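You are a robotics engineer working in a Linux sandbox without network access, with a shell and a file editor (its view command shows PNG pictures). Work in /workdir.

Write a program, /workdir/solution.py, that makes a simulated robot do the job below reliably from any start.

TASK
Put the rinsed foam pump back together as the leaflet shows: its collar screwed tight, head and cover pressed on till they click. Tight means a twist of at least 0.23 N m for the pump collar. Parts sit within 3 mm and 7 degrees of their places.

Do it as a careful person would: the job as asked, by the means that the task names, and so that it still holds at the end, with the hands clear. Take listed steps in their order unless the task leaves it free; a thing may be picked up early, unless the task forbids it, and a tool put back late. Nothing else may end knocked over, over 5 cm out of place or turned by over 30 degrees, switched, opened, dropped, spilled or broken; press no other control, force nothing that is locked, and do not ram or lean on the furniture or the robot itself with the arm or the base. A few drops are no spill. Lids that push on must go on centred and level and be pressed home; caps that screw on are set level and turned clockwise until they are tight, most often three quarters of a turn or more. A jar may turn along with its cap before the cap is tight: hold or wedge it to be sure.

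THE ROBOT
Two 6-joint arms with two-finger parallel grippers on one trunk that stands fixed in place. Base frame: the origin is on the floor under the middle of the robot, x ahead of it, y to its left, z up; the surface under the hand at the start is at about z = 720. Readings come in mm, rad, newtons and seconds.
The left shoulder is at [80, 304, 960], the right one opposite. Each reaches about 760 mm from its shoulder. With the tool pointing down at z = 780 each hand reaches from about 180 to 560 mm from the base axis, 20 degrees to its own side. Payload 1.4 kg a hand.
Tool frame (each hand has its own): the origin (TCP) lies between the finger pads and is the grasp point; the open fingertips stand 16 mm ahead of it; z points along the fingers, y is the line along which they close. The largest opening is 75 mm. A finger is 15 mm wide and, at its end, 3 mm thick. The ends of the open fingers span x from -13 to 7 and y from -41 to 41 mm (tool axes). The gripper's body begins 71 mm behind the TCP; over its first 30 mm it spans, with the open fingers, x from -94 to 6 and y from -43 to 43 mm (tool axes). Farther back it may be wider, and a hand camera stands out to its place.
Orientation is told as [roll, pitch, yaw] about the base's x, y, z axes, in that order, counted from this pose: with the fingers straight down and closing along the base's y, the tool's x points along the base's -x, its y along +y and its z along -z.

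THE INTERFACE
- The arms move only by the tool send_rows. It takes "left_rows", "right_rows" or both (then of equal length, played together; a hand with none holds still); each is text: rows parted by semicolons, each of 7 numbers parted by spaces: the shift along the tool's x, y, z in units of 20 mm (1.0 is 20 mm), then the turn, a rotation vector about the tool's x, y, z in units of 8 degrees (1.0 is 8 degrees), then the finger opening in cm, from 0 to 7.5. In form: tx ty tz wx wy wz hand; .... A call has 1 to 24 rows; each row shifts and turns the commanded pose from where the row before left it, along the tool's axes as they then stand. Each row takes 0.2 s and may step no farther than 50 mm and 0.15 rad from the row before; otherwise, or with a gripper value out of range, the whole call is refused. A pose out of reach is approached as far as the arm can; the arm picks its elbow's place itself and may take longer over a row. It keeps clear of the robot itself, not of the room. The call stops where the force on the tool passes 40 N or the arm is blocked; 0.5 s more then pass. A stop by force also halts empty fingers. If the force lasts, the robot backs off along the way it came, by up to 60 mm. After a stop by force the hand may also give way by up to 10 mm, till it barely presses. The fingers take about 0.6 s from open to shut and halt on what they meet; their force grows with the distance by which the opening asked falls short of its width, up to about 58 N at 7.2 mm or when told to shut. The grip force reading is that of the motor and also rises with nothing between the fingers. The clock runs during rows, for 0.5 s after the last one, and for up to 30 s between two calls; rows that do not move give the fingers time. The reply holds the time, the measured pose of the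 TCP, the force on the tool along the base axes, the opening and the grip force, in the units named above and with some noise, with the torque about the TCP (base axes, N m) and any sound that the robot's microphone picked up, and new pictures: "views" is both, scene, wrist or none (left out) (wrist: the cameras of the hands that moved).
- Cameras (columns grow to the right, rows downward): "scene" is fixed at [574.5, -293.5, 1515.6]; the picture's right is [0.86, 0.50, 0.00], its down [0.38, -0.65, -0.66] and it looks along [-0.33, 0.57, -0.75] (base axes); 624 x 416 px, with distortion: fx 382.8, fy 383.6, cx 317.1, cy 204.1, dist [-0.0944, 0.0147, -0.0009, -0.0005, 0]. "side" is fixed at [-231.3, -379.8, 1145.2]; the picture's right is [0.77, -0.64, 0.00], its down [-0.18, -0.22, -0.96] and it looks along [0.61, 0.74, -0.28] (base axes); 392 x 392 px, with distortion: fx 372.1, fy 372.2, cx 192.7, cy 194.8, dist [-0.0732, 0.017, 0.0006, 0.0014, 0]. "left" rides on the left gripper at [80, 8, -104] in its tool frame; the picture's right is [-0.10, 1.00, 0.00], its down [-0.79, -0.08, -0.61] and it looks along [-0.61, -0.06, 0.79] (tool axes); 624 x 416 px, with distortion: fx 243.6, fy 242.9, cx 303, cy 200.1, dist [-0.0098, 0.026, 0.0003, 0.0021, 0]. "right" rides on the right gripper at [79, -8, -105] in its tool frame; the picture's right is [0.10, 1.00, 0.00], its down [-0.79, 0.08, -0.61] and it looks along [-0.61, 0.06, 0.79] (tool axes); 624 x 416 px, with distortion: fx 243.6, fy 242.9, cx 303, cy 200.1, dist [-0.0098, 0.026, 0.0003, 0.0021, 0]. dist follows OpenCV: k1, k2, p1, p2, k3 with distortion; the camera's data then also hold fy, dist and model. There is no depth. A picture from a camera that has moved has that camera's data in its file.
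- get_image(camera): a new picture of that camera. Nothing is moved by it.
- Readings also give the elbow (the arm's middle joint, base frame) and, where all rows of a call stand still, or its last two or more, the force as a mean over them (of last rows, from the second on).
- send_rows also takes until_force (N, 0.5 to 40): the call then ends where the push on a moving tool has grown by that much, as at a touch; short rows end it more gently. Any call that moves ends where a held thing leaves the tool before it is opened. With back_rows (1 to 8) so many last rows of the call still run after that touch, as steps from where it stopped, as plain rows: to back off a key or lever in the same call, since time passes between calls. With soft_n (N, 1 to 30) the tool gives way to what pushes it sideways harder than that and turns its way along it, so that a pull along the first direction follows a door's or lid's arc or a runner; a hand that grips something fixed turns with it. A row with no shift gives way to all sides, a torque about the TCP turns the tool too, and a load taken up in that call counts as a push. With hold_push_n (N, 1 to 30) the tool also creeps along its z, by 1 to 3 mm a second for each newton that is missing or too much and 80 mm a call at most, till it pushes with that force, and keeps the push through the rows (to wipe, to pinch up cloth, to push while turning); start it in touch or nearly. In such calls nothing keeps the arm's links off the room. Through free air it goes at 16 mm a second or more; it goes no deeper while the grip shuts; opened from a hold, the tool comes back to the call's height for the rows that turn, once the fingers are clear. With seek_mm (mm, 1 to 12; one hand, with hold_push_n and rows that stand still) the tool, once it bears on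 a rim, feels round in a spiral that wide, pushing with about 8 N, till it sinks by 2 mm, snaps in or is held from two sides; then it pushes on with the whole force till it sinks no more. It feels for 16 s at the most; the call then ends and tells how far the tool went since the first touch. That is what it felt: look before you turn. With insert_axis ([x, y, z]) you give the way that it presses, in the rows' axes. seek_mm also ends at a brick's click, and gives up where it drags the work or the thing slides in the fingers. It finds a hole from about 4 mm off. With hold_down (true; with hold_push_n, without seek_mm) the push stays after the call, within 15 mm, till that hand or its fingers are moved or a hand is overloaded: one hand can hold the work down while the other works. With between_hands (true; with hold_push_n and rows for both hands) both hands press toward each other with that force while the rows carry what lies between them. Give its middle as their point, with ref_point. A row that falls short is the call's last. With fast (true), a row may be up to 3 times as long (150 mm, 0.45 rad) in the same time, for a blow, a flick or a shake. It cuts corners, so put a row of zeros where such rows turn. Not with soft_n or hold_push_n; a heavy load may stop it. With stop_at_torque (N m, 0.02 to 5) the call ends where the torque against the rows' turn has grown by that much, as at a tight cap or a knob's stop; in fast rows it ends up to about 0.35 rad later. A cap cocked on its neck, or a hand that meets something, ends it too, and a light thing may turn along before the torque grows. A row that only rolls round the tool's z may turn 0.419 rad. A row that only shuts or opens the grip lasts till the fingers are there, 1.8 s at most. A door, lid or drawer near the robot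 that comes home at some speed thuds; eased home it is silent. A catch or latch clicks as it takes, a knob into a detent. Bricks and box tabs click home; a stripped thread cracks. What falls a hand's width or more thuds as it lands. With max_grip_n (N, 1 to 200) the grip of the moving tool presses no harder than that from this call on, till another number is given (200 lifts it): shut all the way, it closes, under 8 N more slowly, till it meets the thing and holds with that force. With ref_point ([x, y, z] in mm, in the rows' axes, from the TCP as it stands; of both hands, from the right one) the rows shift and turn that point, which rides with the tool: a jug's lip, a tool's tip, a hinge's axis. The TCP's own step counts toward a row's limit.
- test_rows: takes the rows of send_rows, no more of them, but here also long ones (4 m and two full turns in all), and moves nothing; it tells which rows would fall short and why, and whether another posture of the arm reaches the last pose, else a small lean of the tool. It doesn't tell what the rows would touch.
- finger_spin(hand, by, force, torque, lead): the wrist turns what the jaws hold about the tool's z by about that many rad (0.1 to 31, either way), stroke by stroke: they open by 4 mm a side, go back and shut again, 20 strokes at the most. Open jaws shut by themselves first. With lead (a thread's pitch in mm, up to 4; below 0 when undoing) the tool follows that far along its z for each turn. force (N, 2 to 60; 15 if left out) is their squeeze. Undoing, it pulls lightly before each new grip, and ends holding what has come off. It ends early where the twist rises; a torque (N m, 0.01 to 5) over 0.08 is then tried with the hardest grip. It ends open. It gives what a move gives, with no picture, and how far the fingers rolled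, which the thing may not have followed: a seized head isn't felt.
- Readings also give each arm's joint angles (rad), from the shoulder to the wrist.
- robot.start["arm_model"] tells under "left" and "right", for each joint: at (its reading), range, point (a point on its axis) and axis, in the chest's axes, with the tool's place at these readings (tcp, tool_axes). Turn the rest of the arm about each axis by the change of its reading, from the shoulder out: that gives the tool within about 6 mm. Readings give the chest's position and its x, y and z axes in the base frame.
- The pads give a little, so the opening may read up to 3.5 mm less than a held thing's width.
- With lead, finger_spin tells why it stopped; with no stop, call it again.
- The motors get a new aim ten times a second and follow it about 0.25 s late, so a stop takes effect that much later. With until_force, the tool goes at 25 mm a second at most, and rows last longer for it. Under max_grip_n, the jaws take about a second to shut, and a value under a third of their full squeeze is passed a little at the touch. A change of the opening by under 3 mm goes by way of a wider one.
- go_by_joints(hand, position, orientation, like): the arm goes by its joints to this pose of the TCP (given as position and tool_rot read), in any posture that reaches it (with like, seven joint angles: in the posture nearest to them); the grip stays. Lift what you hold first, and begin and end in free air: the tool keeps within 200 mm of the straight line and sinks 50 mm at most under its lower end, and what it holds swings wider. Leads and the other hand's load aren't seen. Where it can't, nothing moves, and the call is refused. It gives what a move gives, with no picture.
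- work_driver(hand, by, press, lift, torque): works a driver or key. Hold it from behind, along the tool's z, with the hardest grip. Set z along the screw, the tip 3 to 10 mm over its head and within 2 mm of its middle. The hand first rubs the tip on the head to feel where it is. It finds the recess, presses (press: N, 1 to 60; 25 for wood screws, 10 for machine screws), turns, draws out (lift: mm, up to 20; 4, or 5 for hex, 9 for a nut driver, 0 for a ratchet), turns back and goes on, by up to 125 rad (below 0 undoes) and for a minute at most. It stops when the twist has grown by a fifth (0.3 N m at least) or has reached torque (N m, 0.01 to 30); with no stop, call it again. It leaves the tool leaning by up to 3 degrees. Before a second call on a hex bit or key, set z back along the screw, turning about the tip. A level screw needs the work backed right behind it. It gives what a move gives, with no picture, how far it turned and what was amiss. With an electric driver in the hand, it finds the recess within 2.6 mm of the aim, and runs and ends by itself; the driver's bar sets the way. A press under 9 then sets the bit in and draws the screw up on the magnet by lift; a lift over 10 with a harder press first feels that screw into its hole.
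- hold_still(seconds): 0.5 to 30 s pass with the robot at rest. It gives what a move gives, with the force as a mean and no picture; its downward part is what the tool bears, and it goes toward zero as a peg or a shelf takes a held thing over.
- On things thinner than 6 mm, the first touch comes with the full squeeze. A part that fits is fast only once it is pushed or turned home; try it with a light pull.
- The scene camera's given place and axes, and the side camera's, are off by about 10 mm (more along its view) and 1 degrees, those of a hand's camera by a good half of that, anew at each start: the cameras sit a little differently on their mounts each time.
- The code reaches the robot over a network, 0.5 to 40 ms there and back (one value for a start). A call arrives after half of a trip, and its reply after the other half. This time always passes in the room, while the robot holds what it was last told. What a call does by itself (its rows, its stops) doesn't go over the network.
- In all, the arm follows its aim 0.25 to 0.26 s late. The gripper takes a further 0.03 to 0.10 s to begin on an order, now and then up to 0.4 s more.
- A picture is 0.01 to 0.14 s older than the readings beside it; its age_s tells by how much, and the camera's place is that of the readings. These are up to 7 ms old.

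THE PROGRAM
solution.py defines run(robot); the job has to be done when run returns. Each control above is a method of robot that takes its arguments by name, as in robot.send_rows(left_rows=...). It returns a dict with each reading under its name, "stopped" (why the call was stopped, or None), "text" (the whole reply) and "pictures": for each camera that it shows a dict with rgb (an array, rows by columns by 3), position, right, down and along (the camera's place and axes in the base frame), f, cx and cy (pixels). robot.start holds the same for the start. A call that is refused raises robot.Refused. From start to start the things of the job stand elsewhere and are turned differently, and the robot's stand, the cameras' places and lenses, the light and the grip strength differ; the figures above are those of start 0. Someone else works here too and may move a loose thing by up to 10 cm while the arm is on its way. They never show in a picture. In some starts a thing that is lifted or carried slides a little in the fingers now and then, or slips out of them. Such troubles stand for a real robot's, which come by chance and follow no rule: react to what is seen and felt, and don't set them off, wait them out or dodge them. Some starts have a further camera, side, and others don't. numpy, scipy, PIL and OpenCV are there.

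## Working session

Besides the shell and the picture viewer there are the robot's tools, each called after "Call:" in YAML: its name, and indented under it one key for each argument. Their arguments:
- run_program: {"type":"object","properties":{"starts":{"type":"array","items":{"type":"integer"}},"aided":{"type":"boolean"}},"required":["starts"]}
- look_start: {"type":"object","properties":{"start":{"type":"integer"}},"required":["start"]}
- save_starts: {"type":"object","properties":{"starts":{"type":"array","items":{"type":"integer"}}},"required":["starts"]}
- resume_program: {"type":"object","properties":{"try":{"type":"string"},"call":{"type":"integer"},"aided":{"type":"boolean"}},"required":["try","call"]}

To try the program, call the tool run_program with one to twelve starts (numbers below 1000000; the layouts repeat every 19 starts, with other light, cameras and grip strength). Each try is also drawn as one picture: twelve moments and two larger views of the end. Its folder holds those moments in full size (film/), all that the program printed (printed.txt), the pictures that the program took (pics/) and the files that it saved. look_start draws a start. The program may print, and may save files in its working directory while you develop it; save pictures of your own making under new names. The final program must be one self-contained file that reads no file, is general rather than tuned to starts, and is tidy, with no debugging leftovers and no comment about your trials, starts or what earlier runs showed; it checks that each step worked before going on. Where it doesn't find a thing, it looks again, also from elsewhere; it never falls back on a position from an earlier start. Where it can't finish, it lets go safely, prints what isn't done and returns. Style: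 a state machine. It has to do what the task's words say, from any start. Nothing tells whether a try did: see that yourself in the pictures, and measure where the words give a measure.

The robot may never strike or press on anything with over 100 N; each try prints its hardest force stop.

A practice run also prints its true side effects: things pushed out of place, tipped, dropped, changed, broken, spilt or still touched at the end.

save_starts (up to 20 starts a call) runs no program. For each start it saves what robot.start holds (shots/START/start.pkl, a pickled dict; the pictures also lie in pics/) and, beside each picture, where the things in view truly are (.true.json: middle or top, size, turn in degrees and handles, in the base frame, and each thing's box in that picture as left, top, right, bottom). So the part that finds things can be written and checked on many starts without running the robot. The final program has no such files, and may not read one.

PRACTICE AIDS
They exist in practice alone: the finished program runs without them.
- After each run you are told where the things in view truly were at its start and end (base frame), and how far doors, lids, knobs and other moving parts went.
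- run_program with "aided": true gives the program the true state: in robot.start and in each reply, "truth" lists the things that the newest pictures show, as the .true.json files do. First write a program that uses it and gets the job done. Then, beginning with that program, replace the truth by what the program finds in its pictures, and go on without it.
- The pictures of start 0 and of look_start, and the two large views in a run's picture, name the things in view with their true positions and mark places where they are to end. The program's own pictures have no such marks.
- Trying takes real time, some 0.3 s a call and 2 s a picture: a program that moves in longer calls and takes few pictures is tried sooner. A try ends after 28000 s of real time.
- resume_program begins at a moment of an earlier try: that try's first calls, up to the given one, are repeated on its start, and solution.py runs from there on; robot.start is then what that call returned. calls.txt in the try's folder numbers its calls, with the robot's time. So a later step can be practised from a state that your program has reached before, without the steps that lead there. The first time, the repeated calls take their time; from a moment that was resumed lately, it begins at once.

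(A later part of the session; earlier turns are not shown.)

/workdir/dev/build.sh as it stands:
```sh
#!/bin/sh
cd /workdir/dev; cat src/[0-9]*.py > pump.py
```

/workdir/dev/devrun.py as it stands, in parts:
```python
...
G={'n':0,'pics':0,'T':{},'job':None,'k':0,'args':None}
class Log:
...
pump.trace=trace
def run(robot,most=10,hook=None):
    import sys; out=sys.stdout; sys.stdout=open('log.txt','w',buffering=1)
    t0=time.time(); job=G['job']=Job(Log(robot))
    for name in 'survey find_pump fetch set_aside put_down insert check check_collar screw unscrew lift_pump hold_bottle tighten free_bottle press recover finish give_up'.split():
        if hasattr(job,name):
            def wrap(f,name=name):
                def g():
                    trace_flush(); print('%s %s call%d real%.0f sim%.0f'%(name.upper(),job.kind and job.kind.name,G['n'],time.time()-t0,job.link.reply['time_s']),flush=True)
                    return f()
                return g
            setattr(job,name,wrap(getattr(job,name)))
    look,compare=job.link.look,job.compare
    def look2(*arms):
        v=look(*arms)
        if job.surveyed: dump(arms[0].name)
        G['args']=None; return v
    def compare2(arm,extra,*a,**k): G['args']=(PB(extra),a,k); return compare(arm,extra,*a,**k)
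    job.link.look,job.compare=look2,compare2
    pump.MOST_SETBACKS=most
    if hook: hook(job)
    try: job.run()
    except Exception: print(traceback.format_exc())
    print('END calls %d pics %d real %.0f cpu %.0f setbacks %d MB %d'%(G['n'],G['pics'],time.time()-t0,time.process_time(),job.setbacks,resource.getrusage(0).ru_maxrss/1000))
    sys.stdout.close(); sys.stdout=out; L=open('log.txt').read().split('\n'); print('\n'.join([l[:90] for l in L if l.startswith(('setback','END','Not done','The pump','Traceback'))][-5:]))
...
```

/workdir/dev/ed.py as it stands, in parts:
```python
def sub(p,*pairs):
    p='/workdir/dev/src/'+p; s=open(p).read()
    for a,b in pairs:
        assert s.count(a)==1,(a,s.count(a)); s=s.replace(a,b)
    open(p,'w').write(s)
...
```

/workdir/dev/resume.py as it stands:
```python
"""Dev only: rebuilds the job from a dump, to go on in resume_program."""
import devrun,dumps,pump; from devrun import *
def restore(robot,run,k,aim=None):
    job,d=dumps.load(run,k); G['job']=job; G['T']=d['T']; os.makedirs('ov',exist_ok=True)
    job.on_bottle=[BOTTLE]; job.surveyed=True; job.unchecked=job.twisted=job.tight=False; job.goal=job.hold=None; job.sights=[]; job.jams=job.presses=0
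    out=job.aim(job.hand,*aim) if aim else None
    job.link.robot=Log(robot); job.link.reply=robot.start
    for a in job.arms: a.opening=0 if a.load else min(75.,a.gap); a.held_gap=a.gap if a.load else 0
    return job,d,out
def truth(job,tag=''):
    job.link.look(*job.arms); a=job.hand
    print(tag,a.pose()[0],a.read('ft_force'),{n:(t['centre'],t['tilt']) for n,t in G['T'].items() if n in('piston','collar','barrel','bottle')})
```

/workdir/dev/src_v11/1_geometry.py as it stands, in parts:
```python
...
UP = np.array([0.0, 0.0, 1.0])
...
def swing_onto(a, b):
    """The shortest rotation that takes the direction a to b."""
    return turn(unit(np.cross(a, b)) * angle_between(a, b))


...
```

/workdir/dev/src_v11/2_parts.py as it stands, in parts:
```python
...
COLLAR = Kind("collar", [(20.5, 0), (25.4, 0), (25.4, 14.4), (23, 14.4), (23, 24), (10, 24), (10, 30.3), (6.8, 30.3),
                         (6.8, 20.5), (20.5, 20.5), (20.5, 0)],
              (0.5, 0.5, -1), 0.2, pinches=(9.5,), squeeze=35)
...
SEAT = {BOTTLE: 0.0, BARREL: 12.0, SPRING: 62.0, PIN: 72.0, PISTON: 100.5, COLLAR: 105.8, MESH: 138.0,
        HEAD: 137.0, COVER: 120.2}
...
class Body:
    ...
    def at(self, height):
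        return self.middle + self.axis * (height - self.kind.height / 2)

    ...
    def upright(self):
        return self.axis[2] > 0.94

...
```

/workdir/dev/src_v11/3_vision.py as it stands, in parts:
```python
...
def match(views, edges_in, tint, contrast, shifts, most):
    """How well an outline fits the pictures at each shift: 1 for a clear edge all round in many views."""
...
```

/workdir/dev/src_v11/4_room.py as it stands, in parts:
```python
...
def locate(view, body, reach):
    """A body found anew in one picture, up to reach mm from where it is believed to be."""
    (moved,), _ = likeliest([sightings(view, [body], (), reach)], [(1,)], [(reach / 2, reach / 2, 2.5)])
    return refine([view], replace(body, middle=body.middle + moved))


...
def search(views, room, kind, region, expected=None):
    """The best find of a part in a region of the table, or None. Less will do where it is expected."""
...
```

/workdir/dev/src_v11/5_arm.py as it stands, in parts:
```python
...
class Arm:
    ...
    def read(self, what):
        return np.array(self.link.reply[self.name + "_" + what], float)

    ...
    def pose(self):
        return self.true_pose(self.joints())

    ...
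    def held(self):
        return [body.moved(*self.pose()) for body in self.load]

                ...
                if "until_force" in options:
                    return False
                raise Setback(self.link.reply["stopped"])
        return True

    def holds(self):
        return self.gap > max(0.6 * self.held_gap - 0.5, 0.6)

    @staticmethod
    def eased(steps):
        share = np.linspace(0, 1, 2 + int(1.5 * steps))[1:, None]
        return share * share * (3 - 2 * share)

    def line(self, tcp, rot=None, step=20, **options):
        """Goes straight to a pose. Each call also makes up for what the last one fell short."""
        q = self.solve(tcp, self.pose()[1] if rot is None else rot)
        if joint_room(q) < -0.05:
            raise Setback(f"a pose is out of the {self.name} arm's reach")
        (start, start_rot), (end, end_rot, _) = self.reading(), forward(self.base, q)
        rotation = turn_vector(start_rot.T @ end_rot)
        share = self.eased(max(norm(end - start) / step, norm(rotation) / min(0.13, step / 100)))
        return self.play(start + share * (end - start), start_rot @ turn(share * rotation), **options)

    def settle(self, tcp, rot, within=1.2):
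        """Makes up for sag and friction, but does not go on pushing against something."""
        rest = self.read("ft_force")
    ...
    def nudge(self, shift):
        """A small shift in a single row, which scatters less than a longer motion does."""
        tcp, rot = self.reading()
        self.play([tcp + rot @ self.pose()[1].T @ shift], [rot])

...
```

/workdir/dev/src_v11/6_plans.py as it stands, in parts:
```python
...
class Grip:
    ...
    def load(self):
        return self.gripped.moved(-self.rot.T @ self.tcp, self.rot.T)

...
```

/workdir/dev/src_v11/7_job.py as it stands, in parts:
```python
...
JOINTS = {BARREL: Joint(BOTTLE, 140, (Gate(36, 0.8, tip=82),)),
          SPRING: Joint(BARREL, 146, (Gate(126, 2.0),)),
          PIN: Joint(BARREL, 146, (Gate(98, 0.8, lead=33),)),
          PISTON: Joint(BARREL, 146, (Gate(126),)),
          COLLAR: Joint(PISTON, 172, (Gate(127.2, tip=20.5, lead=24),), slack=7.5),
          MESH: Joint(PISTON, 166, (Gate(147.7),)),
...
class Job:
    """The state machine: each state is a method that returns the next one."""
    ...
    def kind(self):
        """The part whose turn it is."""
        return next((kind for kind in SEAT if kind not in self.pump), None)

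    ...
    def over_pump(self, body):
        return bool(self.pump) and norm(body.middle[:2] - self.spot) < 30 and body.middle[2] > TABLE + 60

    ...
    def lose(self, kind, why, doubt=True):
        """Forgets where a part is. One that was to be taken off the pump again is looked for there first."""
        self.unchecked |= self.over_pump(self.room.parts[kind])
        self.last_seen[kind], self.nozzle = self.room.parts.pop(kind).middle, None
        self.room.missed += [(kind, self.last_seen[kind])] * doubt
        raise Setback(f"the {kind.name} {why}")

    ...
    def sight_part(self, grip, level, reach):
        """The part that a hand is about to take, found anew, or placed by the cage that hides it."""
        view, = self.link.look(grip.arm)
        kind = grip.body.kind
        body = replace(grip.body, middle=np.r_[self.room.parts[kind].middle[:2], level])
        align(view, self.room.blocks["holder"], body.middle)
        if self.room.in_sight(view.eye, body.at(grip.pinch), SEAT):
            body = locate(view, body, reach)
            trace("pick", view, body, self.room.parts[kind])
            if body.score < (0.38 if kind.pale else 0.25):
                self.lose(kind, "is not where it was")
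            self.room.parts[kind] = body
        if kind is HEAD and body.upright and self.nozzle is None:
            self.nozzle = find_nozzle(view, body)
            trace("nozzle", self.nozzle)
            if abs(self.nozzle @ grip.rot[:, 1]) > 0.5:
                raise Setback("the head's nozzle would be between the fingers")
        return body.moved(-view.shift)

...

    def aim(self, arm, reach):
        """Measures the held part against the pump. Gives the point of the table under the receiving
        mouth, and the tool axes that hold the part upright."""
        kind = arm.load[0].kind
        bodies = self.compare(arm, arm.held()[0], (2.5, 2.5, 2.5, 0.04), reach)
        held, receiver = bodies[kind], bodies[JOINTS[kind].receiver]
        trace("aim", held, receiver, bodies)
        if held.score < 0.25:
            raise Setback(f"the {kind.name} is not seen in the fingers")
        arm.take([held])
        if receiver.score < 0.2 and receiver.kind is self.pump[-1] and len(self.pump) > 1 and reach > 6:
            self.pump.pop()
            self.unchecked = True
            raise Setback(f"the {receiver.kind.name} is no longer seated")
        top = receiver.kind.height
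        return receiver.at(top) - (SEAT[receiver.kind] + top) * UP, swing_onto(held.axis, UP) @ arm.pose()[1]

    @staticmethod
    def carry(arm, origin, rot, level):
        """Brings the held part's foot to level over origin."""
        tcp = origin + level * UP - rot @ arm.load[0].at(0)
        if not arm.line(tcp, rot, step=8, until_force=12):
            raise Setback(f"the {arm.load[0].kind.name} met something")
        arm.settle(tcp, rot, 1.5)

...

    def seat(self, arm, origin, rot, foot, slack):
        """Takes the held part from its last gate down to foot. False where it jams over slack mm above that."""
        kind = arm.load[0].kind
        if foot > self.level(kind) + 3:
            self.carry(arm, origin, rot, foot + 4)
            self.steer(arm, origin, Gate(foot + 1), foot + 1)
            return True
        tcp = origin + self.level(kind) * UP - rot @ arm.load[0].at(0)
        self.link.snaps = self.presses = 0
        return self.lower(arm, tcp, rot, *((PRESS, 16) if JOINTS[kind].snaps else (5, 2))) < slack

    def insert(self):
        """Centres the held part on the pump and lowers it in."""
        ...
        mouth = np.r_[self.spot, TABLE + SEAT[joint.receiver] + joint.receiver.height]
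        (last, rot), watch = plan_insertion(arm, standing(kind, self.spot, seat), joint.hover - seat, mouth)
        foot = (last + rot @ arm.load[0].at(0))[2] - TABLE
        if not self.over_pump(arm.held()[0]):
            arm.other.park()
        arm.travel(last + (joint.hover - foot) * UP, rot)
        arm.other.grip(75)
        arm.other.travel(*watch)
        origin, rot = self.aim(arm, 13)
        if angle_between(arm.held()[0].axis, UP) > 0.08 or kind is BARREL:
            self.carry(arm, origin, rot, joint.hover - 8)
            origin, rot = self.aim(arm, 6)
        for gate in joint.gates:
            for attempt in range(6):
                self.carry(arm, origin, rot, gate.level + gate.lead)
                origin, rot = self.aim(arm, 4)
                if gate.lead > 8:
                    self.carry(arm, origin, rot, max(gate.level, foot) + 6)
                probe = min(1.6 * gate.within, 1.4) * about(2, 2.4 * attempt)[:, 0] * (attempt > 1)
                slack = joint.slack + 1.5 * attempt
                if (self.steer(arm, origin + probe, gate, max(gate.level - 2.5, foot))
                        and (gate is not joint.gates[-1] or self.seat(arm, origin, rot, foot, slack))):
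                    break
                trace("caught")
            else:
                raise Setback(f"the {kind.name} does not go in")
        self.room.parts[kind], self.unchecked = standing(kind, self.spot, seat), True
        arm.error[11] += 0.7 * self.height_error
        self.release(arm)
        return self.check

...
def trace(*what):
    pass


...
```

```bash
cd /workdir/dev; sed -n 1,112p ../runs/055_start219/log.txt | cut -c1-170 | sed -n 28,112p; cat > e1.py <<'E'
import pickle,glob
last={}
for f in sorted(glob.glob('/workdir/runs/055_start219/ov/*_.pkl'))[:80]:
    d=pickle.load(open(f,'rb'))
    for n in ('mesh','spring','holder','pin'):
        t=d['T'].get(n)
        if t and last.get(n)!=(t['centre'],t['tilt']): last[n]=(t['centre'],t['tilt']); print(f[-8:-5],d['call'],n,last[n])
E
python3 e1.py
```

```text
RECOVER spring call125 real345 sim220
  015 hunt spring at [250. 300.] None T [254. 305. 727.]
  016 hunt spring at [230. 240.] [348.8 331.5 742.9] s0.63 tilt0 T[94.8 26.5 15.9] 99 T [254. 305. 727.]
  018 study(2) None
  019 hunt spring at [210. 400.] [256.6 304.5 743. ] s0.61 tilt0 T[ 2.6 -0.5 16. ] 99 T [254. 305. 727.]
  021 study(2) [250.5 304.7 725.2] s0.59 tilt87 T[-3.5 -0.3 -1.8] 99
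  023 study(2) [250.7 303.1 725. ] s0.59 tilt91 T[-3.3 -1.9 -2. ] 99
FETCH spring call161 real449 sim315
setback: the spring cannot be gripped where it seems to be
RECOVER spring call161 real474 sim315
  024 hunt spring at [250. 300.] None T [254. 305. 727.]
  025 hunt spring at [230. 240.] None T [254. 305. 727.]
  026 hunt spring at [210. 400.] [251.8 305.2 738. ] s0.57 tilt0 T[-2.2  0.2 11. ] 99 T [254. 305. 727.]
  028 study(2) [252.9 303.6 728. ] s0.63 tilt90 T[-1.1 -1.4  1. ] 99
  030 study(2) [250.2 303.3 726.1] s0.58 tilt87 T[-3.8 -1.7 -0.9] 99
FETCH spring call188 real556 sim387
setback: the spring cannot be gripped where it seems to be
RECOVER spring call188 real577 sim387
  031 hunt spring at [250. 300.] None T [254. 305. 727.]
  032 hunt spring at [230. 240.] [348.9 332.3 742.9] s0.62 tilt0 T[94.9 27.3 15.9] 99 T [254. 305. 727.]
  034 study(2) None
  035 hunt spring at [210. 400.] [255.5 305.  743. ] s0.63 tilt0 T[ 1.5  0.  16. ] 99 T [254. 305. 727.]
  037 study(2) [249.8 304.5 725.6] s0.61 tilt87 T[-4.2 -0.5 -1.4] 99
  039 study(2) [250.9 302.5 726. ] s0.56 tilt90 T[-3.1 -2.5 -1. ] 99
FETCH spring call223 real659 sim479
setback: the spring cannot be gripped where it seems to be
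RECOVER spring call223 real685 sim479
  040 hunt spring at [250. 300.] None T [254. 305. 727.]
  041 hunt spring at [230. 240.] [348.6 332.8 743. ] s0.64 tilt0 T[94.6 27.8 16. ] 99 T [254. 305. 727.]
  043 study(2) None
  044 hunt spring at [210. 400.] [257.7 305.1 738. ] s0.63 tilt0 T[ 3.7  0.1 11. ] 99 T [254. 305. 727.]
  046 study(2) [253.8 306.6 724. ] s0.50 tilt83 T[-0.2  1.6 -3. ] 99
  048 study(2) [250.3 302.9 726.3] s0.55 tilt88 T[-3.7 -2.1 -0.7] 99
FETCH spring call258 real768 sim568
setback: the spring cannot be gripped where it seems to be
RECOVER spring call258 real784 sim568
  049 hunt spring at [250. 300.] None T [254. 305. 727.]
  050 hunt spring at [230. 240.] [264.5 287.3 743. ] s0.49 tilt0 T[ 10.5 -17.7  16. ] 99 T [254. 305. 727.]
  052 study(2) None
  053 hunt spring at [270. 360.] [254.5 305.8 724.2] s0.63 tilt90 T[ 0.5  0.8 -2.8] 99 T [254. 305. 727.]
  055 study(2) [252.4 302.6 727. ] s0.56 tilt89 T[-1.6 -2.4  0. ] 99
  057 study(2) [249.2 303.6 727.1] s0.49 tilt91 T[-4.8 -1.4  0.1] 99
FETCH spring call295 real892 sim658
  grip l pinch32 play22 aside0 skew-0.3 lean1.88 m-1.4 goal [340.  230.  724.9] [-0.5  0.9  0. ]
  058_pick_spring l d[3.4 0.2 0.7] s0.65 tilt89 T[-1.4 -1.2  0.8] 99
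  059_pick_spring l d[ 0.4 -0.5  1.8] s0.67 tilt89 T[-1.  -1.7  2.6] 99
  gap 8.0 10.0
PUT_DOWN spring call309 real933 sim685
    steer 0.0/8.2/1 0.0/5.1/0 0.8/3.2/1 3.3/3.0/3
  060_seen_spring l d[ 0.8 -1.7  2.2] s0.69 tilt90 T[-2.2 -1.7  2.1] 90
  062 study(2) [339.7 229.5 726.8] s0.72 tilt90 T[-3.3 -0.5  1.8] 90
FETCH spring call327 real967 sim710
  grip l pinch32 play22 aside0 skew0.0 lean1.20 m2.0 
  063_pick_spring l d[-1.7 -0.6  2.1] s0.70 tilt90 T[-5.  -1.1  3.8] 90
  064_pick_spring l d[ 1.6  1.7 -0.2] s0.66 tilt90 T[-3.4  0.6  3.7] 90
  gap 8.7 10.0
INSERT spring call340 real990 sim730
  065_cmp_spring m0.4/0.5/1.2/0.8 foot138.9 d[2.3 3.6] tilt1.0 lift-2.2 bot0.49 bar0.93 spr0.57 T foot139 d[1. 4.] tilt1
  066_cmp_spring m0.4/0.4/1.1/0.8 foot130.4 d[ 0.6 -0.6] tilt1.6 lift-1.7 bot0.53 bar0.92 spr0.54 T foot131 d[-1.  0.] tilt1
    steer 1.1/4.4/-0 0.5/2.4/0 0.9/0.9/-0 0.9/-0.5/0 0.5/2.7/1 1.5/1.8/0 0.5/0.7/1 0.5/0.7/0 0.6/0.9/-0 0.2/2.0/1 0.1/1.1/1
CHECK spring call363 real1042 sim761
  067_seen_barrel l d[-4.9  1.9 -0. ] s1.75 tilt0 T[-3.9 -3.9 -0. ] 0
  bore 60.75 447.25
  067_peer_spring PEER [-0.9 -0.4  0. ] T[-3.9 -4.9  0. ] 0
FETCH pin call367 real1051 sim770
  grip l pinch42 play22 aside0 skew0.0 lean0.00 m2.0 
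  068_pick_pin l d[ 0.2  0.1 -0. ] s0.74 tilt0 T[-2.9 -0.6 -0. ] 0
  069_pick_pin l d[ 0.2 -0.   0.1] s0.52 tilt0 T[-2.6 -0.6  0.1] 0
  gap 5.0 5.2
INSERT pin call381 real1075 sim792
  070_cmp_pin m1.8/0.7/1.5/0.6 foot150.3 d[ 1.8 -1.1] tilt0.3 lift-0.1 bot0.80 bar0.86 pin0.95 T foot150 d[ 2. -1.] tilt1
  071_cmp_pin m1.8/0.6/1.4/0.7 foot132.0 d[0.4 1.5] tilt0.4 lift-0.3 bot0.79 bar0.86 pin0.92 T foot131 d[0. 1.] tilt0
    steer 0.5/6.5/-0 0.7/5.8/1 0.4/3.8/0 0.1/2.3/1 0.5/0.1/0 0.4/-1.2/0 0.6/2.6/-0 0.3/1.8/0
CHECK pin call406 real1135 sim826
  072_seen_barrel l d[0. 0. 0.] s1.70 tilt0 T[-4.1 -3.   0. ] 0
  bore 62.25 447.25
  072_peer_pin PEER [-1.1  0.4  0. ] T[-3.1 -4.   0. ] 0
FETCH piston call410 real1144 sim834
  grip l pinch38 play22 aside0 skew0.0 lean0.00 m2.0 
  073_pick_piston l d[-1.6  1.9 -0.5] s0.70 tilt0 T[-3.8  1.3  0.1] 0
  074_pick_piston l d[ 0.3 -0.2 -0.3] s0.67 tilt0 T[-3.5  1.1 -0.2] 0
  gap 12.3 12.4
INSERT piston call426 real1169 sim858
  075_cmp_piston m1.7/0.7/1.4/0.7 foot151.2 d[-3.9 -1.3] tilt3.2 lift0.3 bot0.78 bar0.81 pis0.81 T foot150 d[-4. -1.] tilt2
  076_cmp_piston m1.7/0.7/1.3/0.7 foot129.3 d[0.3 1.1] tilt0.6 lift0.1 bot0.79 bar0.75 pis0.82 T foot129 d[0. 2.] tilt3
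001 40 mesh ([421.0, 224.0, 730.0], 0)
001 40 spring ([254.0, 305.0, 727.0], 99)
001 40 pin ([340.0, 318.0, 748.0], 0)
004 68 holder ([385.0, 318.0, 762.0], 0)
008 81 mesh ([377.0, 257.0, 726.0], 90)
060 320 spring ([343.0, 230.0, 725.0], 90)
065 346 spring ([285.0, 7.0, 877.0], 1)
066 348 spring ([287.0, 11.0, 869.0], 1)
067 367 spring ([286.0, 12.0, 800.0], 0)
070 386 pin ([284.0, 12.0, 893.0], 1)
071 391 pin ([286.0, 10.0, 874.0], 0)
072 410 spring ([286.0, 11.0, 800.0], 0)
072 410 pin ([286.0, 12.0, 815.0], 0)
077 452 pin ([285.0, 11.0, 815.0], 0)
```

```bash
cd /workdir/dev; sed -n 1,28p ../runs/055_start219/log.txt | cut -c1-200; cat > e1.py <<'E'
import pickle,glob
for f in sorted(glob.glob('/workdir/runs/055_start219/ov/*_.pkl'))[:12]:
    d=pickle.load(open(f,'rb'))
    print(f[-8:-5],d['call'],d['hand'],d['reply']['left_position'],d['reply']['right_position'],{n:(d['T'][n]['centre'],d['T'][n]['tilt']) for n in ('mesh','barrel','bottle') if n in d['T']},[ (p[0],p[1].round()) for p in d['parts'] if p[0]=='mesh'])
E
python3 e1.py; cat ../runs/054_start219/printed.txt
```

```text
DROPS 219 []
SURVEY bottle call0 real0 sim0
FETCH bottle call36 real110 sim59
  grip l pinch75 play22 aside0 skew0.0 lean0.90 m0.6 goal [280.  10. 779.] [0. 0. 1.]
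  001_pick_bottle l d[-2.2  5.1 -0.4] s0.56 tilt0 T[-7.7  0.1 -2.2] 0
  002_pick_bottle l d[-0.9 -2.4  0.7] s0.69 tilt0 T[-8.6 -2.3 -1.6] 0
  gap 57.5 58.0
PUT_DOWN bottle call51 real153 sim104
    steer 0.0/10.6/-0 0.3/7.6/1 0.9/5.5/2 3.5/5.4/2 5.9/5.1/6
  003_seen_bottle l d[-0.6  2.5  3.9] s0.45 tilt0 T[-6.6  0.5  3.9] 0
  005 study(2) [460.4 209.9 732.3] s0.67 tilt80 T[-3.6 -1.1  0.3] 80
FETCH barrel call71 real201 sim134
  grip l pinch110 play22 aside0 skew0.0 lean1.20 m1.0 
  006_pick_barrel l d[-1.8  1.2  1.4] s0.69 tilt80 T[-5.3  0.   1.7] 80
  007_pick_barrel l d[-0.5 -1.4 -0.1] s0.68 tilt79 T[-5.9 -1.3  1.5] 80
  008_pick_barrel l d[0.9 0.8 1.6] s0.61 tilt80 T[-5.  -0.6  3.1] 80
  gap 37.3 38.0
INSERT barrel call86 real224 sim155
  009_cmp_barrel m0.8/0.8/0.7/0.7 foot133.5 d[ 4.  -6.8] tilt1.7 lift-7.5 bot0.72 bar0.93 T foot133 d[ 4. -7.] tilt2
  010_cmp_barrel m0.7/0.8/0.7/0.8 foot132.5 d[0.8 0. ] tilt0.7 lift-7.3 bot0.70 bar0.95 T foot132 d[1. 0.] tilt1
  011_cmp_barrel m0.5/0.6/0.5/0.6 foot40.5 d[0.8 1.3] tilt0.4 lift-3.2 bot0.56 bar0.61 T foot41 d[0. 2.] tilt0
    steer 1.6/4.5/1 1.1/4.6/0 1.0/3.6/1 0.7/2.8/0 0.4/1.1/1 1.2/-1.1/1 0.7/-1.3/1 0.3/3.8/2 0.9/1.6/1 0.7/0.9/1 0.5/1.0/-0 0.7/0.2/2
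CHECK barrel call115 real294 sim196
  012_cmp_barrel m0.7/0.8/0.6/0.8 CHECK -0.5 tilt0.1 bot0.71 bar0.94 T 0.0 tilt0
  014 study(2) [250.6 306.3 724.9] s0.55 tilt90 T[-3.4  1.3 -2.1] 99
FETCH spring call125 real326 sim220
setback: the spring cannot be gripped where it seems to be
RECOVER spring call125 real345 sim220
001 40 left [559.6, -20.9, 835.4] [264.2, -321.6, 1000.1] {'mesh': ([421.0, 224.0, 730.0], 0), 'barrel': ([464.0, 211.0, 732.0], 80), 'bottle': ([584.0, -51.0, 779.0], 0)} [('mesh', array([417., 221., 730.]))]
002 45 left [573.2, -36.7, 811.9] [264.3, -321.6, 1000.2] {'mesh': ([421.0, 224.0, 730.0], 0), 'barrel': ([464.0, 211.0, 732.0], 80), 'bottle': ([584.0, -51.0, 779.0], 0)} [('mesh', array([417., 221., 730.]))]
003 64 left [282.0, 38.5, 845.4] [264.6, -321.7, 1000.0] {'mesh': ([421.0, 224.0, 730.0], 0), 'barrel': ([464.0, 211.0, 732.0], 80), 'bottle': ([286.0, 12.0, 779.0], 0)} [('mesh', array([417., 221., 730.]))]
004 68 left [424.6, 196.2, 786.3] [264.7, -321.7, 1000.0] {'mesh': ([421.0, 224.0, 730.0], 0), 'barrel': ([464.0, 211.0, 732.0], 80), 'bottle': ([286.0, 12.0, 779.0], 0)} [('mesh', array([417., 221., 730.]))]
005 71 left [461.1, 236.3, 795.4] [264.7, -321.7, 1000.0] {'mesh': ([421.0, 224.0, 730.0], 0), 'barrel': ([464.0, 211.0, 732.0], 80), 'bottle': ([286.0, 12.0, 779.0], 0)} [('mesh', array([417., 221., 730.]))]
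006 74 left [423.8, 269.5, 821.5] [264.8, -321.7, 1000.1] {'mesh': ([421.0, 224.0, 730.0], 0), 'barrel': ([464.0, 211.0, 732.0], 80), 'bottle': ([286.0, 12.0, 779.0], 0)} [('mesh', array([417., 221., 730.]))]
007 77 left [426.1, 268.3, 811.0] [264.8, -321.7, 1000.1] {'mesh': ([421.0, 224.0, 730.0], 0), 'barrel': ([464.0, 211.0, 732.0], 80), 'bottle': ([286.0, 12.0, 779.0], 0)} [('mesh', array([417., 221., 730.]))]
008 81 left [435.3, 261.7, 758.3] [264.8, -321.7, 1000.1] {'mesh': ([377.0, 257.0, 726.0], 90), 'barrel': ([464.0, 211.0, 732.0], 80), 'bottle': ([286.0, 12.0, 779.0], 0)} [('mesh', array([417., 221., 730.]))]
009 92 left [287.8, 25.4, 975.4] [391.8, -19.8, 967.6] {'mesh': ([377.0, 257.0, 726.0], 90), 'barrel': ([282.0, 19.0, 910.0], 2), 'bottle': ([286.0, 12.0, 779.0], 0)} [('mesh', array([417., 221., 730.]))]
010 94 left [292.4, 19.9, 974.2] [391.8, -19.8, 967.5] {'mesh': ([377.0, 257.0, 726.0], 90), 'barrel': ([285.0, 12.0, 909.0], 1), 'bottle': ([286.0, 12.0, 779.0], 0)} [('mesh', array([417., 221., 730.]))]
011 99 left [293.7, 19.9, 882.6] [391.7, -19.6, 967.5] {'mesh': ([377.0, 257.0, 726.0], 90), 'barrel': ([286.0, 10.0, 818.0], 0), 'bottle': ([286.0, 12.0, 779.0], 0)} [('mesh', array([417., 221., 730.]))]
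012 116 left [307.5, 44.5, 900.2] [391.6, -19.4, 967.5] {'mesh': ([377.0, 257.0, 726.0], 90), 'barrel': ([286.0, 11.0, 789.0], 0), 'bottle': ([286.0, 12.0, 779.0], 0)} [('mesh', array([417., 221., 730.]))]
setback: a finger met something at the spring
setback: the spring cannot be gripped where it seems to be
setback: a finger met something at the spring
The pump is assembled.
```

```bash
cd /workdir/dev; cat > e1.py <<'E'
from ed import *
sub('7_job',
('''            body = locate(view, body, reach)
            trace("pick", view, body, self.room.parts[kind])
            if body.score < (0.38 if kind.pale else 0.25):
                self.lose(kind, "is not where it was")
            self.room.parts[kind] = body
''','''            seen = locate(view, body, reach)
            trace("pick", view, seen, self.room.parts[kind])
            if seen.score >= (0.38 if kind.pale else 0.25):
                body = self.room.parts[kind] = seen
            elif not self.over_pump(body):
                self.lose(kind, "is not where it was")
'''),
('found anew, or placed by the cage that hides it."""','found anew unless the cage or the pump hides it."""'),
('''    def aim(self, arm, reach):
        """Measures the held part against the pump. Gives the point of the table under the receiving
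        mouth, and the tool axes that hold the part upright."""
''','''    def aim(self, arm, reach, least=0.0):
        """Measures the held part against the pump, where a loose receiver has to score least or more.

        Gives the point of the table under the receiving mouth, the tool axes that hold the part
        upright, and the receiver's score.
        """
'''),
('receiver.score < 0.2 and receiver.kind is self.pump[-1] and len(self.pump) > 1 and reach > 6:','receiver.score < least and receiver.kind is self.pump[-1] and len(self.pump) > 1:'),
('''        return receiver.at(top) - (SEAT[receiver.kind] + top) * UP, swing_onto(held.axis, UP) @ arm.pose()[1]
''','''        origin = receiver.at(top) - (SEAT[receiver.kind] + top) * UP
        return origin, swing_onto(held.axis, UP) @ arm.pose()[1], receiver.score
'''),
('''    def seat(self, arm,''','''    @staticmethod
    def withdraw(arm, origin, gate):
        """Edges a caught part back over its gate, keeping it centred so that it drags nothing along."""
        for _ in range(12):
            miss = origin + (gate.level + gate.tip) * UP - arm.held()[0].at(gate.tip)
            if miss[2] < -5:
                break
            arm.nudge(np.r_[0.8 * miss[:2], 2.5])

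    def seat(self, arm,'''),
('''        origin, rot = self.aim(arm, 13)
''','''        origin, rot, score = self.aim(arm, 13, 0.3)
'''),
('origin, rot = self.aim(arm, 6)','origin, rot, score = self.aim(arm, 6)'),
('origin, rot = self.aim(arm, 4)','origin, rot, score = self.aim(arm, 4, (score - 0.4) * (attempt > 0))'),
('''                trace("caught")
''','''                trace("caught")
                self.withdraw(arm, origin, gate)
'''))
E
cat ed.py; python3 e1.py && sh build.sh; cat > e2.py <<'E'
import glob,re,collections
REC=dict(spring='bar',collar='pis',head='mes')
H=collections.defaultdict(list); D=collections.defaultdict(list)
for f in sorted(glob.glob('/workdir/runs/04[3-9]*/log.txt')+glob.glob('/workdir/runs/05*/log.txt')):
    cur=None
    for l in open(f):
        if re.match('[A-Z]',l): cur=l.split()[1] if l.startswith('INSERT') else None; prev=None; caught=False
        elif cur in REC:
            if l.startswith('  caught'): caught=True
            m=re.search(REC[cur]+r'(\d\.\d+)',l)
            if m and '_cmp_' in l:
                s=float(m[1])
                if prev is None: H[cur].append((s,f[14:26]))
                elif caught: D[cur].append((round(s-prev,2),f[14:26]))
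                prev=s
for k in H: print(k,sorted(H[k])[:6],sorted(D[k])[:6])
E
python3 e2.py
```

```text
def sub(p,*pairs):
    p='/workdir/dev/src/'+p; s=open(p).read()
    for a,b in pairs:
        assert s.count(a)==1,(a,s.count(a)); s=s.replace(a,b)
    open(p,'w').write(s)
def between(p,a,b,new):
    p='/workdir/dev/src/'+p; s=open(p).read(); assert s.count(a)==1,(a,s.count(a)); i=s.index(a); j=s.index(b,i); open(p,'w').write(s[:i]+new+s[j:])
spring [(0.81, '043_start67/'), (0.84, '044_start128'), (0.84, '045_start74/'), (0.85, '043_start62/'), (0.85, '044_start69/'), (0.85, '044_start81/')] []
collar [(0.12, '045_start74/'), (0.12, '045_start74/'), (0.2, '055_start219'), (0.51, '052_start107'), (0.54, '044_start65/'), (0.55, '046_start74/')] [(-0.53, '051_start102'), (-0.53, '055_start219'), (-0.48, '051_start95/'), (-0.24, '055_start219'), (-0.15, '046_start76/'), (-0.07, '045_start74/')]
head [(0.51, '052_start111'), (0.58, '051_start96/'), (0.59, '044_start65/'), (0.6, '045_start75/'), (0.62, '051_start103'), (0.62, '051_start106')] [(0.09, '052_start115')]Traceback (most recent call last):
  File "/workdir/dev/e1.py", line 2, in <module>
    sub('7_job',
    ~~~^^^^^^^^^
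    ('''            body = locate(view, body, reach)
    ^^^^^^^^^^^^^^^^^^^^^^^^^^^^^^^^^^^^^^^^^^^^^^^^
    ...<44 lines>...
                    self.withdraw(arm, origin, gate)
                    ^^^^^^^^^^^^^^^^^^^^^^^^^^^^^^^^
    '''))
    ^^^^^
  File "/workdir/dev/ed.py", line 2, in sub
    p='/workdir/dev/src/'+p; s=open(p).read()
                               ~~~~^^^
FileNotFoundError: [Errno 2] No such file or directory: '/workdir/dev/src/7_job'
```

```bash
cd /workdir/dev; sed -i "s/sub('7_job',/sub('7_job.py',/" e1.py; python3 e1.py && sh build.sh; for r in 051_start102 051_start95; do awk '/^INSERT collar/{f=1} /^SCREW/{f=0} f' ../runs/$r/log.txt | cut -c1-200; done
```

```text
INSERT collar call234 real781 sim399
  026_cmp_collar m1.6/0.7/2.1/0.6 foot176.5 d[ 1.8 -0.1] tilt1.0 lift3.2 bot0.76 bar0.89 pis0.79 col0.95 T foot178 d[1. 1.] tilt1
  027_cmp_collar m1.2/0.7/1.9/0.8 foot149.4 d[0.9 0.7] tilt0.9 lift2.6 bot0.77 bar0.71 pis0.83 col0.93 T foot151 d[1. 2.] tilt1
    steer 0.5/4.8/-0 1.0/3.3/0 0.9/3.2/1 2.0/1.7/0 1.3/-0.6/-0 0.4/-0.9/1 0.3/-1.6/2 3.9/11.2/2 7.7/11.0/6
  caught
  028_cmp_collar m1.4/0.7/1.3/0.7 foot149.5 d[-1.8 -0.5] tilt0.8 lift1.2 bot0.78 bar0.52 pis0.30 col0.89 T foot152 d[2. 5.] tilt2
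    steer 1.3/6.5/0 1.2/4.6/1 0.7/3.2/2 0.4/1.9/1 0.7/-0.1/2 0.8/-2.2/0 2.8/10.1/5 5.5/10.0/6
  caught
  029_cmp_collar m1.4/0.7/2.0/0.7 foot152.9 d[-0.4  0.6] tilt1.3 lift2.1 bot0.75 bar0.87 pis0.79 col0.88 T foot155 d[0. 1.] tilt3
    steer 1.8/5.9/0 0.7/3.7/0 0.8/2.0/-0 0.9/2.1/-0 0.6/0.2/-0 0.6/0.2/-0 0.8/0.3/-0 0.2/0.9/1 0.6/0.4/0 0.5/0.5/-0 0.5/0.5/-1 0.4/0.6/-0 0.4/0.1/1 0.2/-1.1/0 1.6/8.9/-0 0.0/4.1/0 0.0/1.0/0 1.3/-0.4/1
CHECK collar call302 real911 sim474
  030_cmp_collar m1.6/0.8/1.0/0.8 CHECK 4.2 tilt0.6 bot0.77 bar0.00 pis0.79 col0.90 T 6.0 tilt0
INSERT collar call260 real788 sim430
  029_cmp_collar m1.3/0.7/1.7/0.6 foot176.2 d[2.3 1.5] tilt2.0 lift3.9 bot0.63 bar0.92 pis0.76 col0.96 T foot177 d[2. 1.] tilt1
  030_cmp_collar m0.8/0.8/1.3/0.6 foot152.5 d[ 0.1 -1.5] tilt0.3 lift3.7 bot0.61 bar0.74 pis0.74 col0.94 T foot153 d[ 0. -2.] tilt1
    steer 0.8/6.6/0 0.6/4.9/0 0.1/4.4/0 0.1/2.5/1 0.8/0.3/1 0.8/0.2/0 0.3/0.5/0 0.5/-0.3/0 0.3/-1.9/2 5.0/12.3/3 9.7/12.0/7
  caught
  031_cmp_collar m0.9/0.7/1.0/0.6 foot151.9 d[ 0.9 -0.4] tilt1.2 lift3.8 bot0.66 bar0.58 pis0.26 col0.95 T foot152 d[ 5. -2.] tilt2
    steer 0.3/5.1/0 0.8/3.2/0 0.1/1.8/0 0.6/0.6/-1 0.5/0.6/0 0.5/0.6/-0 0.2/0.7/0 1.3/-1.1/1 0.7/-2.0/-1 1.4/8.7/2 1.2/5.8/3 1.9/3.8/2 1.1/0.3/5 3.2/0.4/6 5.4/0.6/6
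CHECK collar call307 real888 sim484
  032_cmp_collar m1.2/0.8/0.5/0.7 CHECK 4.8 tilt0.3 bot0.69 bar0.00 pis0.82 col0.95 T 6.0 tilt0
```

```bash
cd /workdir/dev; python3 - <<'E'
s=open('devrun.py').read()
s=s.replace("def run(robot,most=10,hook=None):","def run(robot,most=10,hook=None,job=None):").replace("job=G['job']=Job(Log(robot))","job=G['job']=job or Job(Log(robot))")
open('devrun.py','w').write(s)
import pickle
for r,ks in (('051_start102',(27,28,29)),('051_start95',(30,31))):
    for k in ks: print(r,k,pickle.load(open('/workdir/runs/%s/ov/%03d_.pkl'%(r,k),'rb'))['call'])
E
cat >> resume.py <<'E'
def go_on(robot,run,k,first,last='screw',aim=None):
    job,d,out=restore(robot,run,k,aim)
    def hook(job):
        job.survey=lambda:first(job,out); setattr(job,last,lambda:None)
    devrun.run(robot,6,hook,job)
E
cat > ../solution.py <<'E'
import sys; sys.path.insert(0,'/workdir/dev')
from resume import *
def run(robot): go_on(robot,'055_start219',82,lambda job,out:job.aim(job.hand,4,0.46) and None)
E
sed -n 250,266p ../runs/051_start102/calls.txt;  sed -n 274,290p ../runs/051_start95/calls.txt
```

```text
051_start102 27 243
051_start102 28 259
051_start102 29 274
051_start95 30 268
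051_start95 31 286
250 427.4 s send_rows
251 428.1 s send_rows
252 428.8 s send_rows
253 429.6 s send_rows
254 430.5 s send_rows
255 431.4 s send_rows
256 432.1 s send_rows
257 434.0 s send_rows
258 435.0 s send_rows
259 435.7 s send_rows
260 438.2 s send_rows
261 439.1 s send_rows
262 439.9 s send_rows
263 440.6 s send_rows
264 441.3 s send_rows
265 442.0 s send_rows
266 442.8 s send_rows
274 454.5 s send_rows
275 455.2 s send_rows
276 456.0 s send_rows
277 456.7 s send_rows
278 457.4 s send_rows
279 458.4 s send_rows
280 459.3 s send_rows
281 460.0 s send_rows
282 461.8 s send_rows
283 462.8 s send_rows
284 463.5 s send_rows
285 464.3 s send_rows
286 465.1 s send_rows
287 467.7 s send_rows
288 468.4 s send_rows
289 469.1 s send_rows
290 469.9 s send_rows
```

Call:
resume_program:
  try: "055_start219"
  call: 500
  aided: true

```text
start 219: the program ran to its end; ended at 1129 s after 108 calls; force stops 0; side effects: none; picture: runs/060_start219/film.png
truly, at the start (base frame, mm): pump bottle middle [584.0, -51.0, 779.0], turned 134.0 degrees; pump barrel middle [464.0, 211.0, 732.0], turned 149.0 degrees; pump spring middle [254.0, 305.0, 727.0], turned 94.0 degrees; valve pin middle [340.0, 318.0, 748.0], turned -90.0 degrees; pump piston middle [405.0, 460.0, 743.0], turned 52.0 degrees; foam mesh middle [421.0, 224.0, 730.0], turned 170.0 degrees; pump collar middle [322.0, 138.0, 735.0], turned 121.0 degrees; pump head middle [503.0, 11.0, 734.0], turned -92.0 degrees; pump cover middle [401.0, 85.0, 747.0], turned -93.0 degrees; filter housing middle [355.0, -145.0, 785.0], turned -90.0 degrees; parts holder middle [385.0, 318.0, 762.0], turned -90.0 degrees; filter housing middle [443.0, -145.0, 785.0], turned -90.0 degrees; drip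 grid middle [277.0, -200.0, 733.0], turned -90.0 degrees; sediment cartridge middle [355.0, -240.0, 777.0], turned -90.0 degrees; filter housing middle [531.0, -145.0, 785.0], turned -90.0 degrees; carbon cartridge middle [443.0, -240.0, 777.0], turned -90.0 degrees
truly, at the end (base frame, mm): pump bottle middle [286.0, 12.0, 779.0], turned 95.0 degrees; pump piston middle [287.0, 11.0, 845.0], turned 90.0 degrees; foam mesh middle [377.0, 257.0, 726.0], turned 72.0 degrees; pump collar middle [286.0, 12.0, 847.0], turned 141.0 degrees; pump head middle [503.0, 11.0, 734.0], turned -92.0 degrees; pump cover middle [401.0, 85.0, 747.0], turned -93.0 degrees; filter housing middle [355.0, -145.0, 785.0], turned -90.0 degrees; filter housing middle [443.0, -145.0, 785.0], turned -90.0 degrees; drip grid middle [277.0, -200.0, 733.0], turned -90.0 degrees; sediment cartridge middle [355.0, -240.0, 777.0], turned -90.0 degrees; filter housing middle [531.0, -145.0, 785.0], turned -90.0 degrees; carbon cartridge middle [443.0, -240.0, 777.0], turned -90.0 degrees; seal ring middle [295.0, -352.0, 734.0], turned -90.0 degrees; parts holder middle [385.0, 318.0, 762.0], turned -90.0 degrees; ceramic cartridge middle [531.0, -240.0, 777.0], turned -90.0 degrees; seal rest middle [295.0, -440.0, 726.0], turned -90.0 degrees
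setback: the piston is no longer seated
setback: the piston is not seated
END calls 108 pics 24 real 230 cpu 22 setbacks 2 MB 240
```

```bash
cd /workdir; cut -c1-220 runs/060_start219/log.txt
```

```text
  001_cmp_collar m1.3/0.7/1.1/0.8 foot151.8 d[0.6 0.9] tilt0.6 lift1.9 bot0.78 bar0.69 pis0.29 col0.90 T foot154 d[-4. -1.] tilt2
setback: the piston is no longer seated
RECOVER piston call1 real4 sim969
SET_ASIDE piston call2 real7 sim971
PUT_DOWN piston call2 real8 sim971
    steer 0.4/8.6/-1 0.0/4.6/-1 0.6/2.5/-1 0.0/-0.9/-1 1.9/-1.7/2 4.4/-1.9/3
  002_seen_collar l d[-1.  -0.2 -1.3] s0.67 tilt0 T[-4.  -2.2 -1.2] 0
CHECK piston call17 real44 sim995
  005_cmp_piston m1.0/0.6/1.4/0.7 CHECK 18.6 tilt15.5 bot0.78 bar0.88 pis0.97 T 18.9 tilt15
setback: the piston is not seated
RECOVER piston call26 real69 sim1012
FETCH piston call28 real73 sim1016
  grip l pinch38 play22 aside0 skew0.0 lean0.00 m2.0 
  006_pick_piston l d[ 1.1 -0.9 -0.3] s0.65 tilt16 T[-3.9 -3.5 -1.4] 15
  007_pick_piston l d[0.1 0.  0.1] s0.48 tilt16 T[-3.8 -3.5 -1.4] 15
  gap 11.7 12.4
INSERT piston call42 real95 sim1037
  008_cmp_piston m1.7/0.8/1.3/0.8 foot149.8 d[ 2.5 -2.5] tilt2.1 lift0.3 bot0.75 bar0.85 pis0.84 T foot149 d[ 2. -2.] tilt1
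  009_cmp_piston m1.7/0.8/1.3/0.8 foot131.7 d[0.  0.6] tilt0.7 lift0.2 bot0.75 bar0.78 pis0.85 T foot131 d[0. 1.] tilt2
    steer 0.7/5.7/0 0.4/4.4/1 0.8/2.3/-1 0.3/0.7/0 0.4/-1.0/0 1.0/-1.6/-0 0.0/11.9/-0 0.0/7.0/0 0.0/3.3/1 0.6/1.3/1 3.0/1.0/2 5.5/0.8/6
CHECK piston call64 real150 sim1066
  010_cmp_piston m1.8/0.6/1.3/0.7 CHECK -0.3 tilt0.2 bot0.78 bar0.84 pis0.76 T -0.1 tilt0
FETCH collar call65 real154 sim1066
  grip l pinch9 play22 aside0 skew0.0 lean0.00 m2.0 
  011_pick_collar l d[ 0.5  0.9 -0.4] s0.70 tilt0 T[-3.5 -1.2 -1.6] 0
  012_pick_collar l d[ 0.8 -1.1 -0.1] s0.65 tilt0 T[-2.7 -2.3 -1.8] 0
  gap 49.8 50.8
INSERT collar call79 real173 sim1090
  013_cmp_collar m1.6/0.7/2.1/0.6 foot177.5 d[-2.1  0. ] tilt1.2 lift2.8 bot0.83 bar0.89 pis0.61 col0.90 T foot179 d[-2. -1.] tilt2
  014_cmp_collar m1.4/0.7/1.8/0.7 foot149.9 d[-1.   1.2] tilt0.4 lift1.6 bot0.79 bar0.81 pis0.86 col0.89 T foot152 d[-1.  1.] tilt1
    steer 1.0/6.7/0 0.3/4.9/1 0.3/3.5/-1 0.7/2.7/0 0.5/1.5/1 0.8/0.4/0 0.5/0.4/0 0.5/0.5/1 0.4/0.6/1 0.5/-0.1/0 0.2/-1.3/1 0.0/7.2/0 0.0/4.1/0 0.0/0.4/-1 0.2/-1.5/1
CHECK collar call107 real226 sim1128
  015_cmp_collar m1.7/0.8/0.9/0.8 CHECK 4.9 tilt0.5 bot0.81 bar0.00 pis0.90 col0.89 T 6.0 tilt0
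END calls 108 pics 24 real 230 cpu 22 setbacks 2 MB 240
```

```bash
cd /workdir/dev; cat > ../solution.py <<'E'
import sys; sys.path.insert(0,'/workdir/dev')
from resume import *
def run(robot):
    t=robot.start['time_s']
    if t>1000: return go_on(robot,'055_start219',91,lambda job,out:job.check)
    run,k=('055_start219',81) if t>900 else ('051_start95',30) if t>450 else ('051_start102',27)
    job,d,(origin,rot,_)=restore(robot,run,k,(4,)); arm=job.hand; gate=JOINTS[COLLAR].gates[0]
    nudge=arm.nudge
    def n2(s): nudge(s); print(arm.held()[0].at(20.5)-origin,end=' ')
    arm.nudge=n2; job.withdraw(arm,origin,gate); truth(job,'\nout')
    job.carry(arm,origin,rot,151.2); truth(job,'up')
E
```

```text
(no output)
```

Call:
resume_program:
  try: "055_start219"
  call: 495
  aided: true

```text
start 219: the program ran to its end; ended at 972 s after 10 calls; force stops 0; side effects: pump collar is still touched; picture: runs/061_start219/film.png
truly, at the start (base frame, mm): pump bottle middle [584.0, -51.0, 779.0], turned 134.0 degrees; pump barrel middle [464.0, 211.0, 732.0], turned 149.0 degrees; pump spring middle [254.0, 305.0, 727.0], turned 94.0 degrees; valve pin middle [340.0, 318.0, 748.0], turned -90.0 degrees; pump piston middle [405.0, 460.0, 743.0], turned 52.0 degrees; foam mesh middle [421.0, 224.0, 730.0], turned 170.0 degrees; pump collar middle [322.0, 138.0, 735.0], turned 121.0 degrees; pump head middle [503.0, 11.0, 734.0], turned -92.0 degrees; pump cover middle [401.0, 85.0, 747.0], turned -93.0 degrees; filter housing middle [355.0, -145.0, 785.0], turned -90.0 degrees; parts holder middle [385.0, 318.0, 762.0], turned -90.0 degrees; filter housing middle [443.0, -145.0, 785.0], turned -90.0 degrees; drip grid middle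 [277.0, -200.0, 733.0], turned -90.0 degrees; sediment cartridge middle [355.0, -240.0, 777.0], turned -90.0 degrees; filter housing middle [531.0, -145.0, 785.0], turned -90.0 degrees; carbon cartridge middle [443.0, -240.0, 777.0], turned -90.0 degrees
truly, at the end (base frame, mm): pump bottle middle [286.0, 12.0, 779.0], turned 95.0 degrees; pump barrel middle [286.0, 11.0, 789.0], turned -107.0 degrees; pump piston middle [286.0, 11.0, 844.0], turned 83.0 degrees; foam mesh middle [377.0, 257.0, 726.0], turned 72.0 degrees; pump collar middle [285.0, 11.0, 887.0], turned 151.0 degrees; pump head middle [503.0, 11.0, 734.0], turned -92.0 degrees; pump cover middle [401.0, 85.0, 747.0], turned -93.0 degrees; filter housing middle [355.0, -145.0, 785.0], turned -90.0 degrees; filter housing middle [443.0, -145.0, 785.0], turned -90.0 degrees; drip grid middle [277.0, -200.0, 733.0], turned -90.0 degrees; sediment cartridge middle [355.0, -240.0, 777.0], turned -90.0 degrees; filter housing middle [531.0, -145.0, 785.0], turned -90.0 degrees; carbon cartridge middle [443.0, -240.0, 777.0], turned -90.0 degrees; seal ring middle [295.0, -352.0, 734.0], turned -90.0 degrees; parts holder middle [385.0, 318.0, 762.0], turned -90.0 degrees; ceramic cartridge middle [531.0, -240.0, 777.0], turned -90.0 degrees
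  000_cmp_collar m1.3/0.7/1.9/0.7 foot150.3 d[0.9 0.3] tilt0.1 lift2.5 bot0.78 bar0.83 pis0.86 col0.85 T foot152 d[2. 0.] tilt1
[  0.    0.7 144.1] [ -0.   -0.3 146.1] [ -0.5   1.1 146.5] [  0.3   0.2 149.5] [ -0.    0.4 150.9] [ -0.3   0.8 152.4] [  0.5  -0.8 154.8] 
out [282.9   6.3 872.1] [-0.5  0.9 -1.3] {'bottle': ([286.0, 12.0, 779.0], 0), 'barrel': ([286.0, 11.0, 789.0], 0), 'piston': ([286.0, 11.0, 844.0], 0), 'collar': ([286.0, 10.0, 870.0], 1)}
up [282.4   7.6 888.4] [ 0.3  0.3 -0.8] {'bottle': ([286.0, 12.0, 779.0], 0), 'barrel': ([286.0, 11.0, 789.0], 0), 'piston': ([286.0, 11.0, 844.0], 0), 'collar': ([285.0, 11.0, 887.0], 1)}
```

Call:
resume_program:
  try: "051_start102"
  call: 255
  aided: true

```text
start 102: the program ran to its end; ended at 440 s after 12 calls; force stops 0; side effects: pump collar is still touched; picture: runs/062_start102/film.png
truly, at the start (base frame, mm): pump bottle middle [261.0, 114.0, 779.0], turned 0.0 degrees; pump barrel middle [366.0, 183.0, 732.0], turned 179.0 degrees; pump spring middle [265.0, 47.0, 738.0], turned -64.0 degrees; valve pin middle [264.0, 313.0, 748.0], turned -79.0 degrees; pump piston middle [412.0, 162.0, 743.0], turned -105.0 degrees; foam mesh middle [240.0, 458.0, 730.0], turned -4.0 degrees; pump collar middle [452.0, 25.0, 735.0], turned -40.0 degrees; pump head middle [430.0, 227.0, 734.0], turned -24.0 degrees; pump cover middle [244.0, 210.0, 747.0], turned -108.0 degrees; filter housing middle [305.0, -145.0, 785.0], turned -90.0 degrees; parts holder middle [308.0, 321.0, 762.0], turned -79.0 degrees; filter housing middle [393.0, -145.0, 785.0], turned -90.0 degrees; sediment cartridge middle [305.0, -240.0, 777.0], turned -90.0 degrees; filter housing middle [481.0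, -145.0, 785.0], turned -90.0 degrees; drip grid middle [227.0, -200.0, 733.0], turned -90.0 degrees; carbon cartridge middle [393.0, -240.0, 777.0], turned -90.0 degrees
truly, at the end (base frame, mm): pump bottle middle [261.0, 114.0, 779.0], turned -1.0 degrees; pump barrel middle [260.0, 115.0, 789.0], turned 19.0 degrees; pump spring middle [261.0, 114.0, 800.0], turned 27.0 degrees; valve pin middle [260.0, 115.0, 815.0], turned -128.0 degrees; pump piston middle [261.0, 114.0, 845.0], turned -85.0 degrees; foam mesh middle [240.0, 458.0, 730.0], turned -4.0 degrees; pump collar middle [261.0, 113.0, 887.0], turned -69.0 degrees; pump head middle [430.0, 227.0, 734.0], turned -24.0 degrees; pump cover middle [244.0, 210.0, 747.0], turned -108.0 degrees; filter housing middle [305.0, -145.0, 785.0], turned -90.0 degrees; parts holder middle [308.0, 321.0, 762.0], turned -79.0 degrees; filter housing middle [393.0, -145.0, 785.0], turned -90.0 degrees; drip grid middle [227.0, -200.0, 733.0], turned -90.0 degrees; sediment cartridge middle [305.0, -240.0, 777.0], turned -90.0 degrees; filter housing middle [481.0, -145.0, 785.0], turned -90.0 degrees; carbon cartridge middle [393.0, -240.0, 777.0], turned -90.0 degrees
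  000_cmp_collar m1.2/0.7/1.9/0.8 foot149.4 d[1.  0.7] tilt0.8 lift2.5 bot0.77 bar0.73 pis0.83 col0.93 T foot151 d[1. 2.] tilt1
[ -0.7  -1.1 145.9] [ -0.2  -0.2 146.3] [ -0.4   0.3 146.4] [ -0.2   0.8 146.3] [  0.3   0.8 147.3] [  0.6  -0.1 149.4] [ -0.3   0.3 150.9] [ -0.1   0.3 152.1] [ -0.7  -0.2 153.3] 
out [257.5 109.  871.9] [ 0.5  0.  -0.3] {'bottle': ([261.0, 114.0, 779.0], 0), 'barrel': ([260.0, 115.0, 789.0], 0), 'piston': ([261.0, 114.0, 845.0], 0), 'collar': ([260.0, 114.0, 870.0], 2)}
up [258.6 108.7 889.6] [ 0.7  0.1 -0.6] {'bottle': ([261.0, 114.0, 779.0], 0), 'barrel': ([260.0, 115.0, 789.0], 0), 'piston': ([261.0, 114.0, 845.0], 0), 'collar': ([261.0, 113.0, 887.0], 1)}
```

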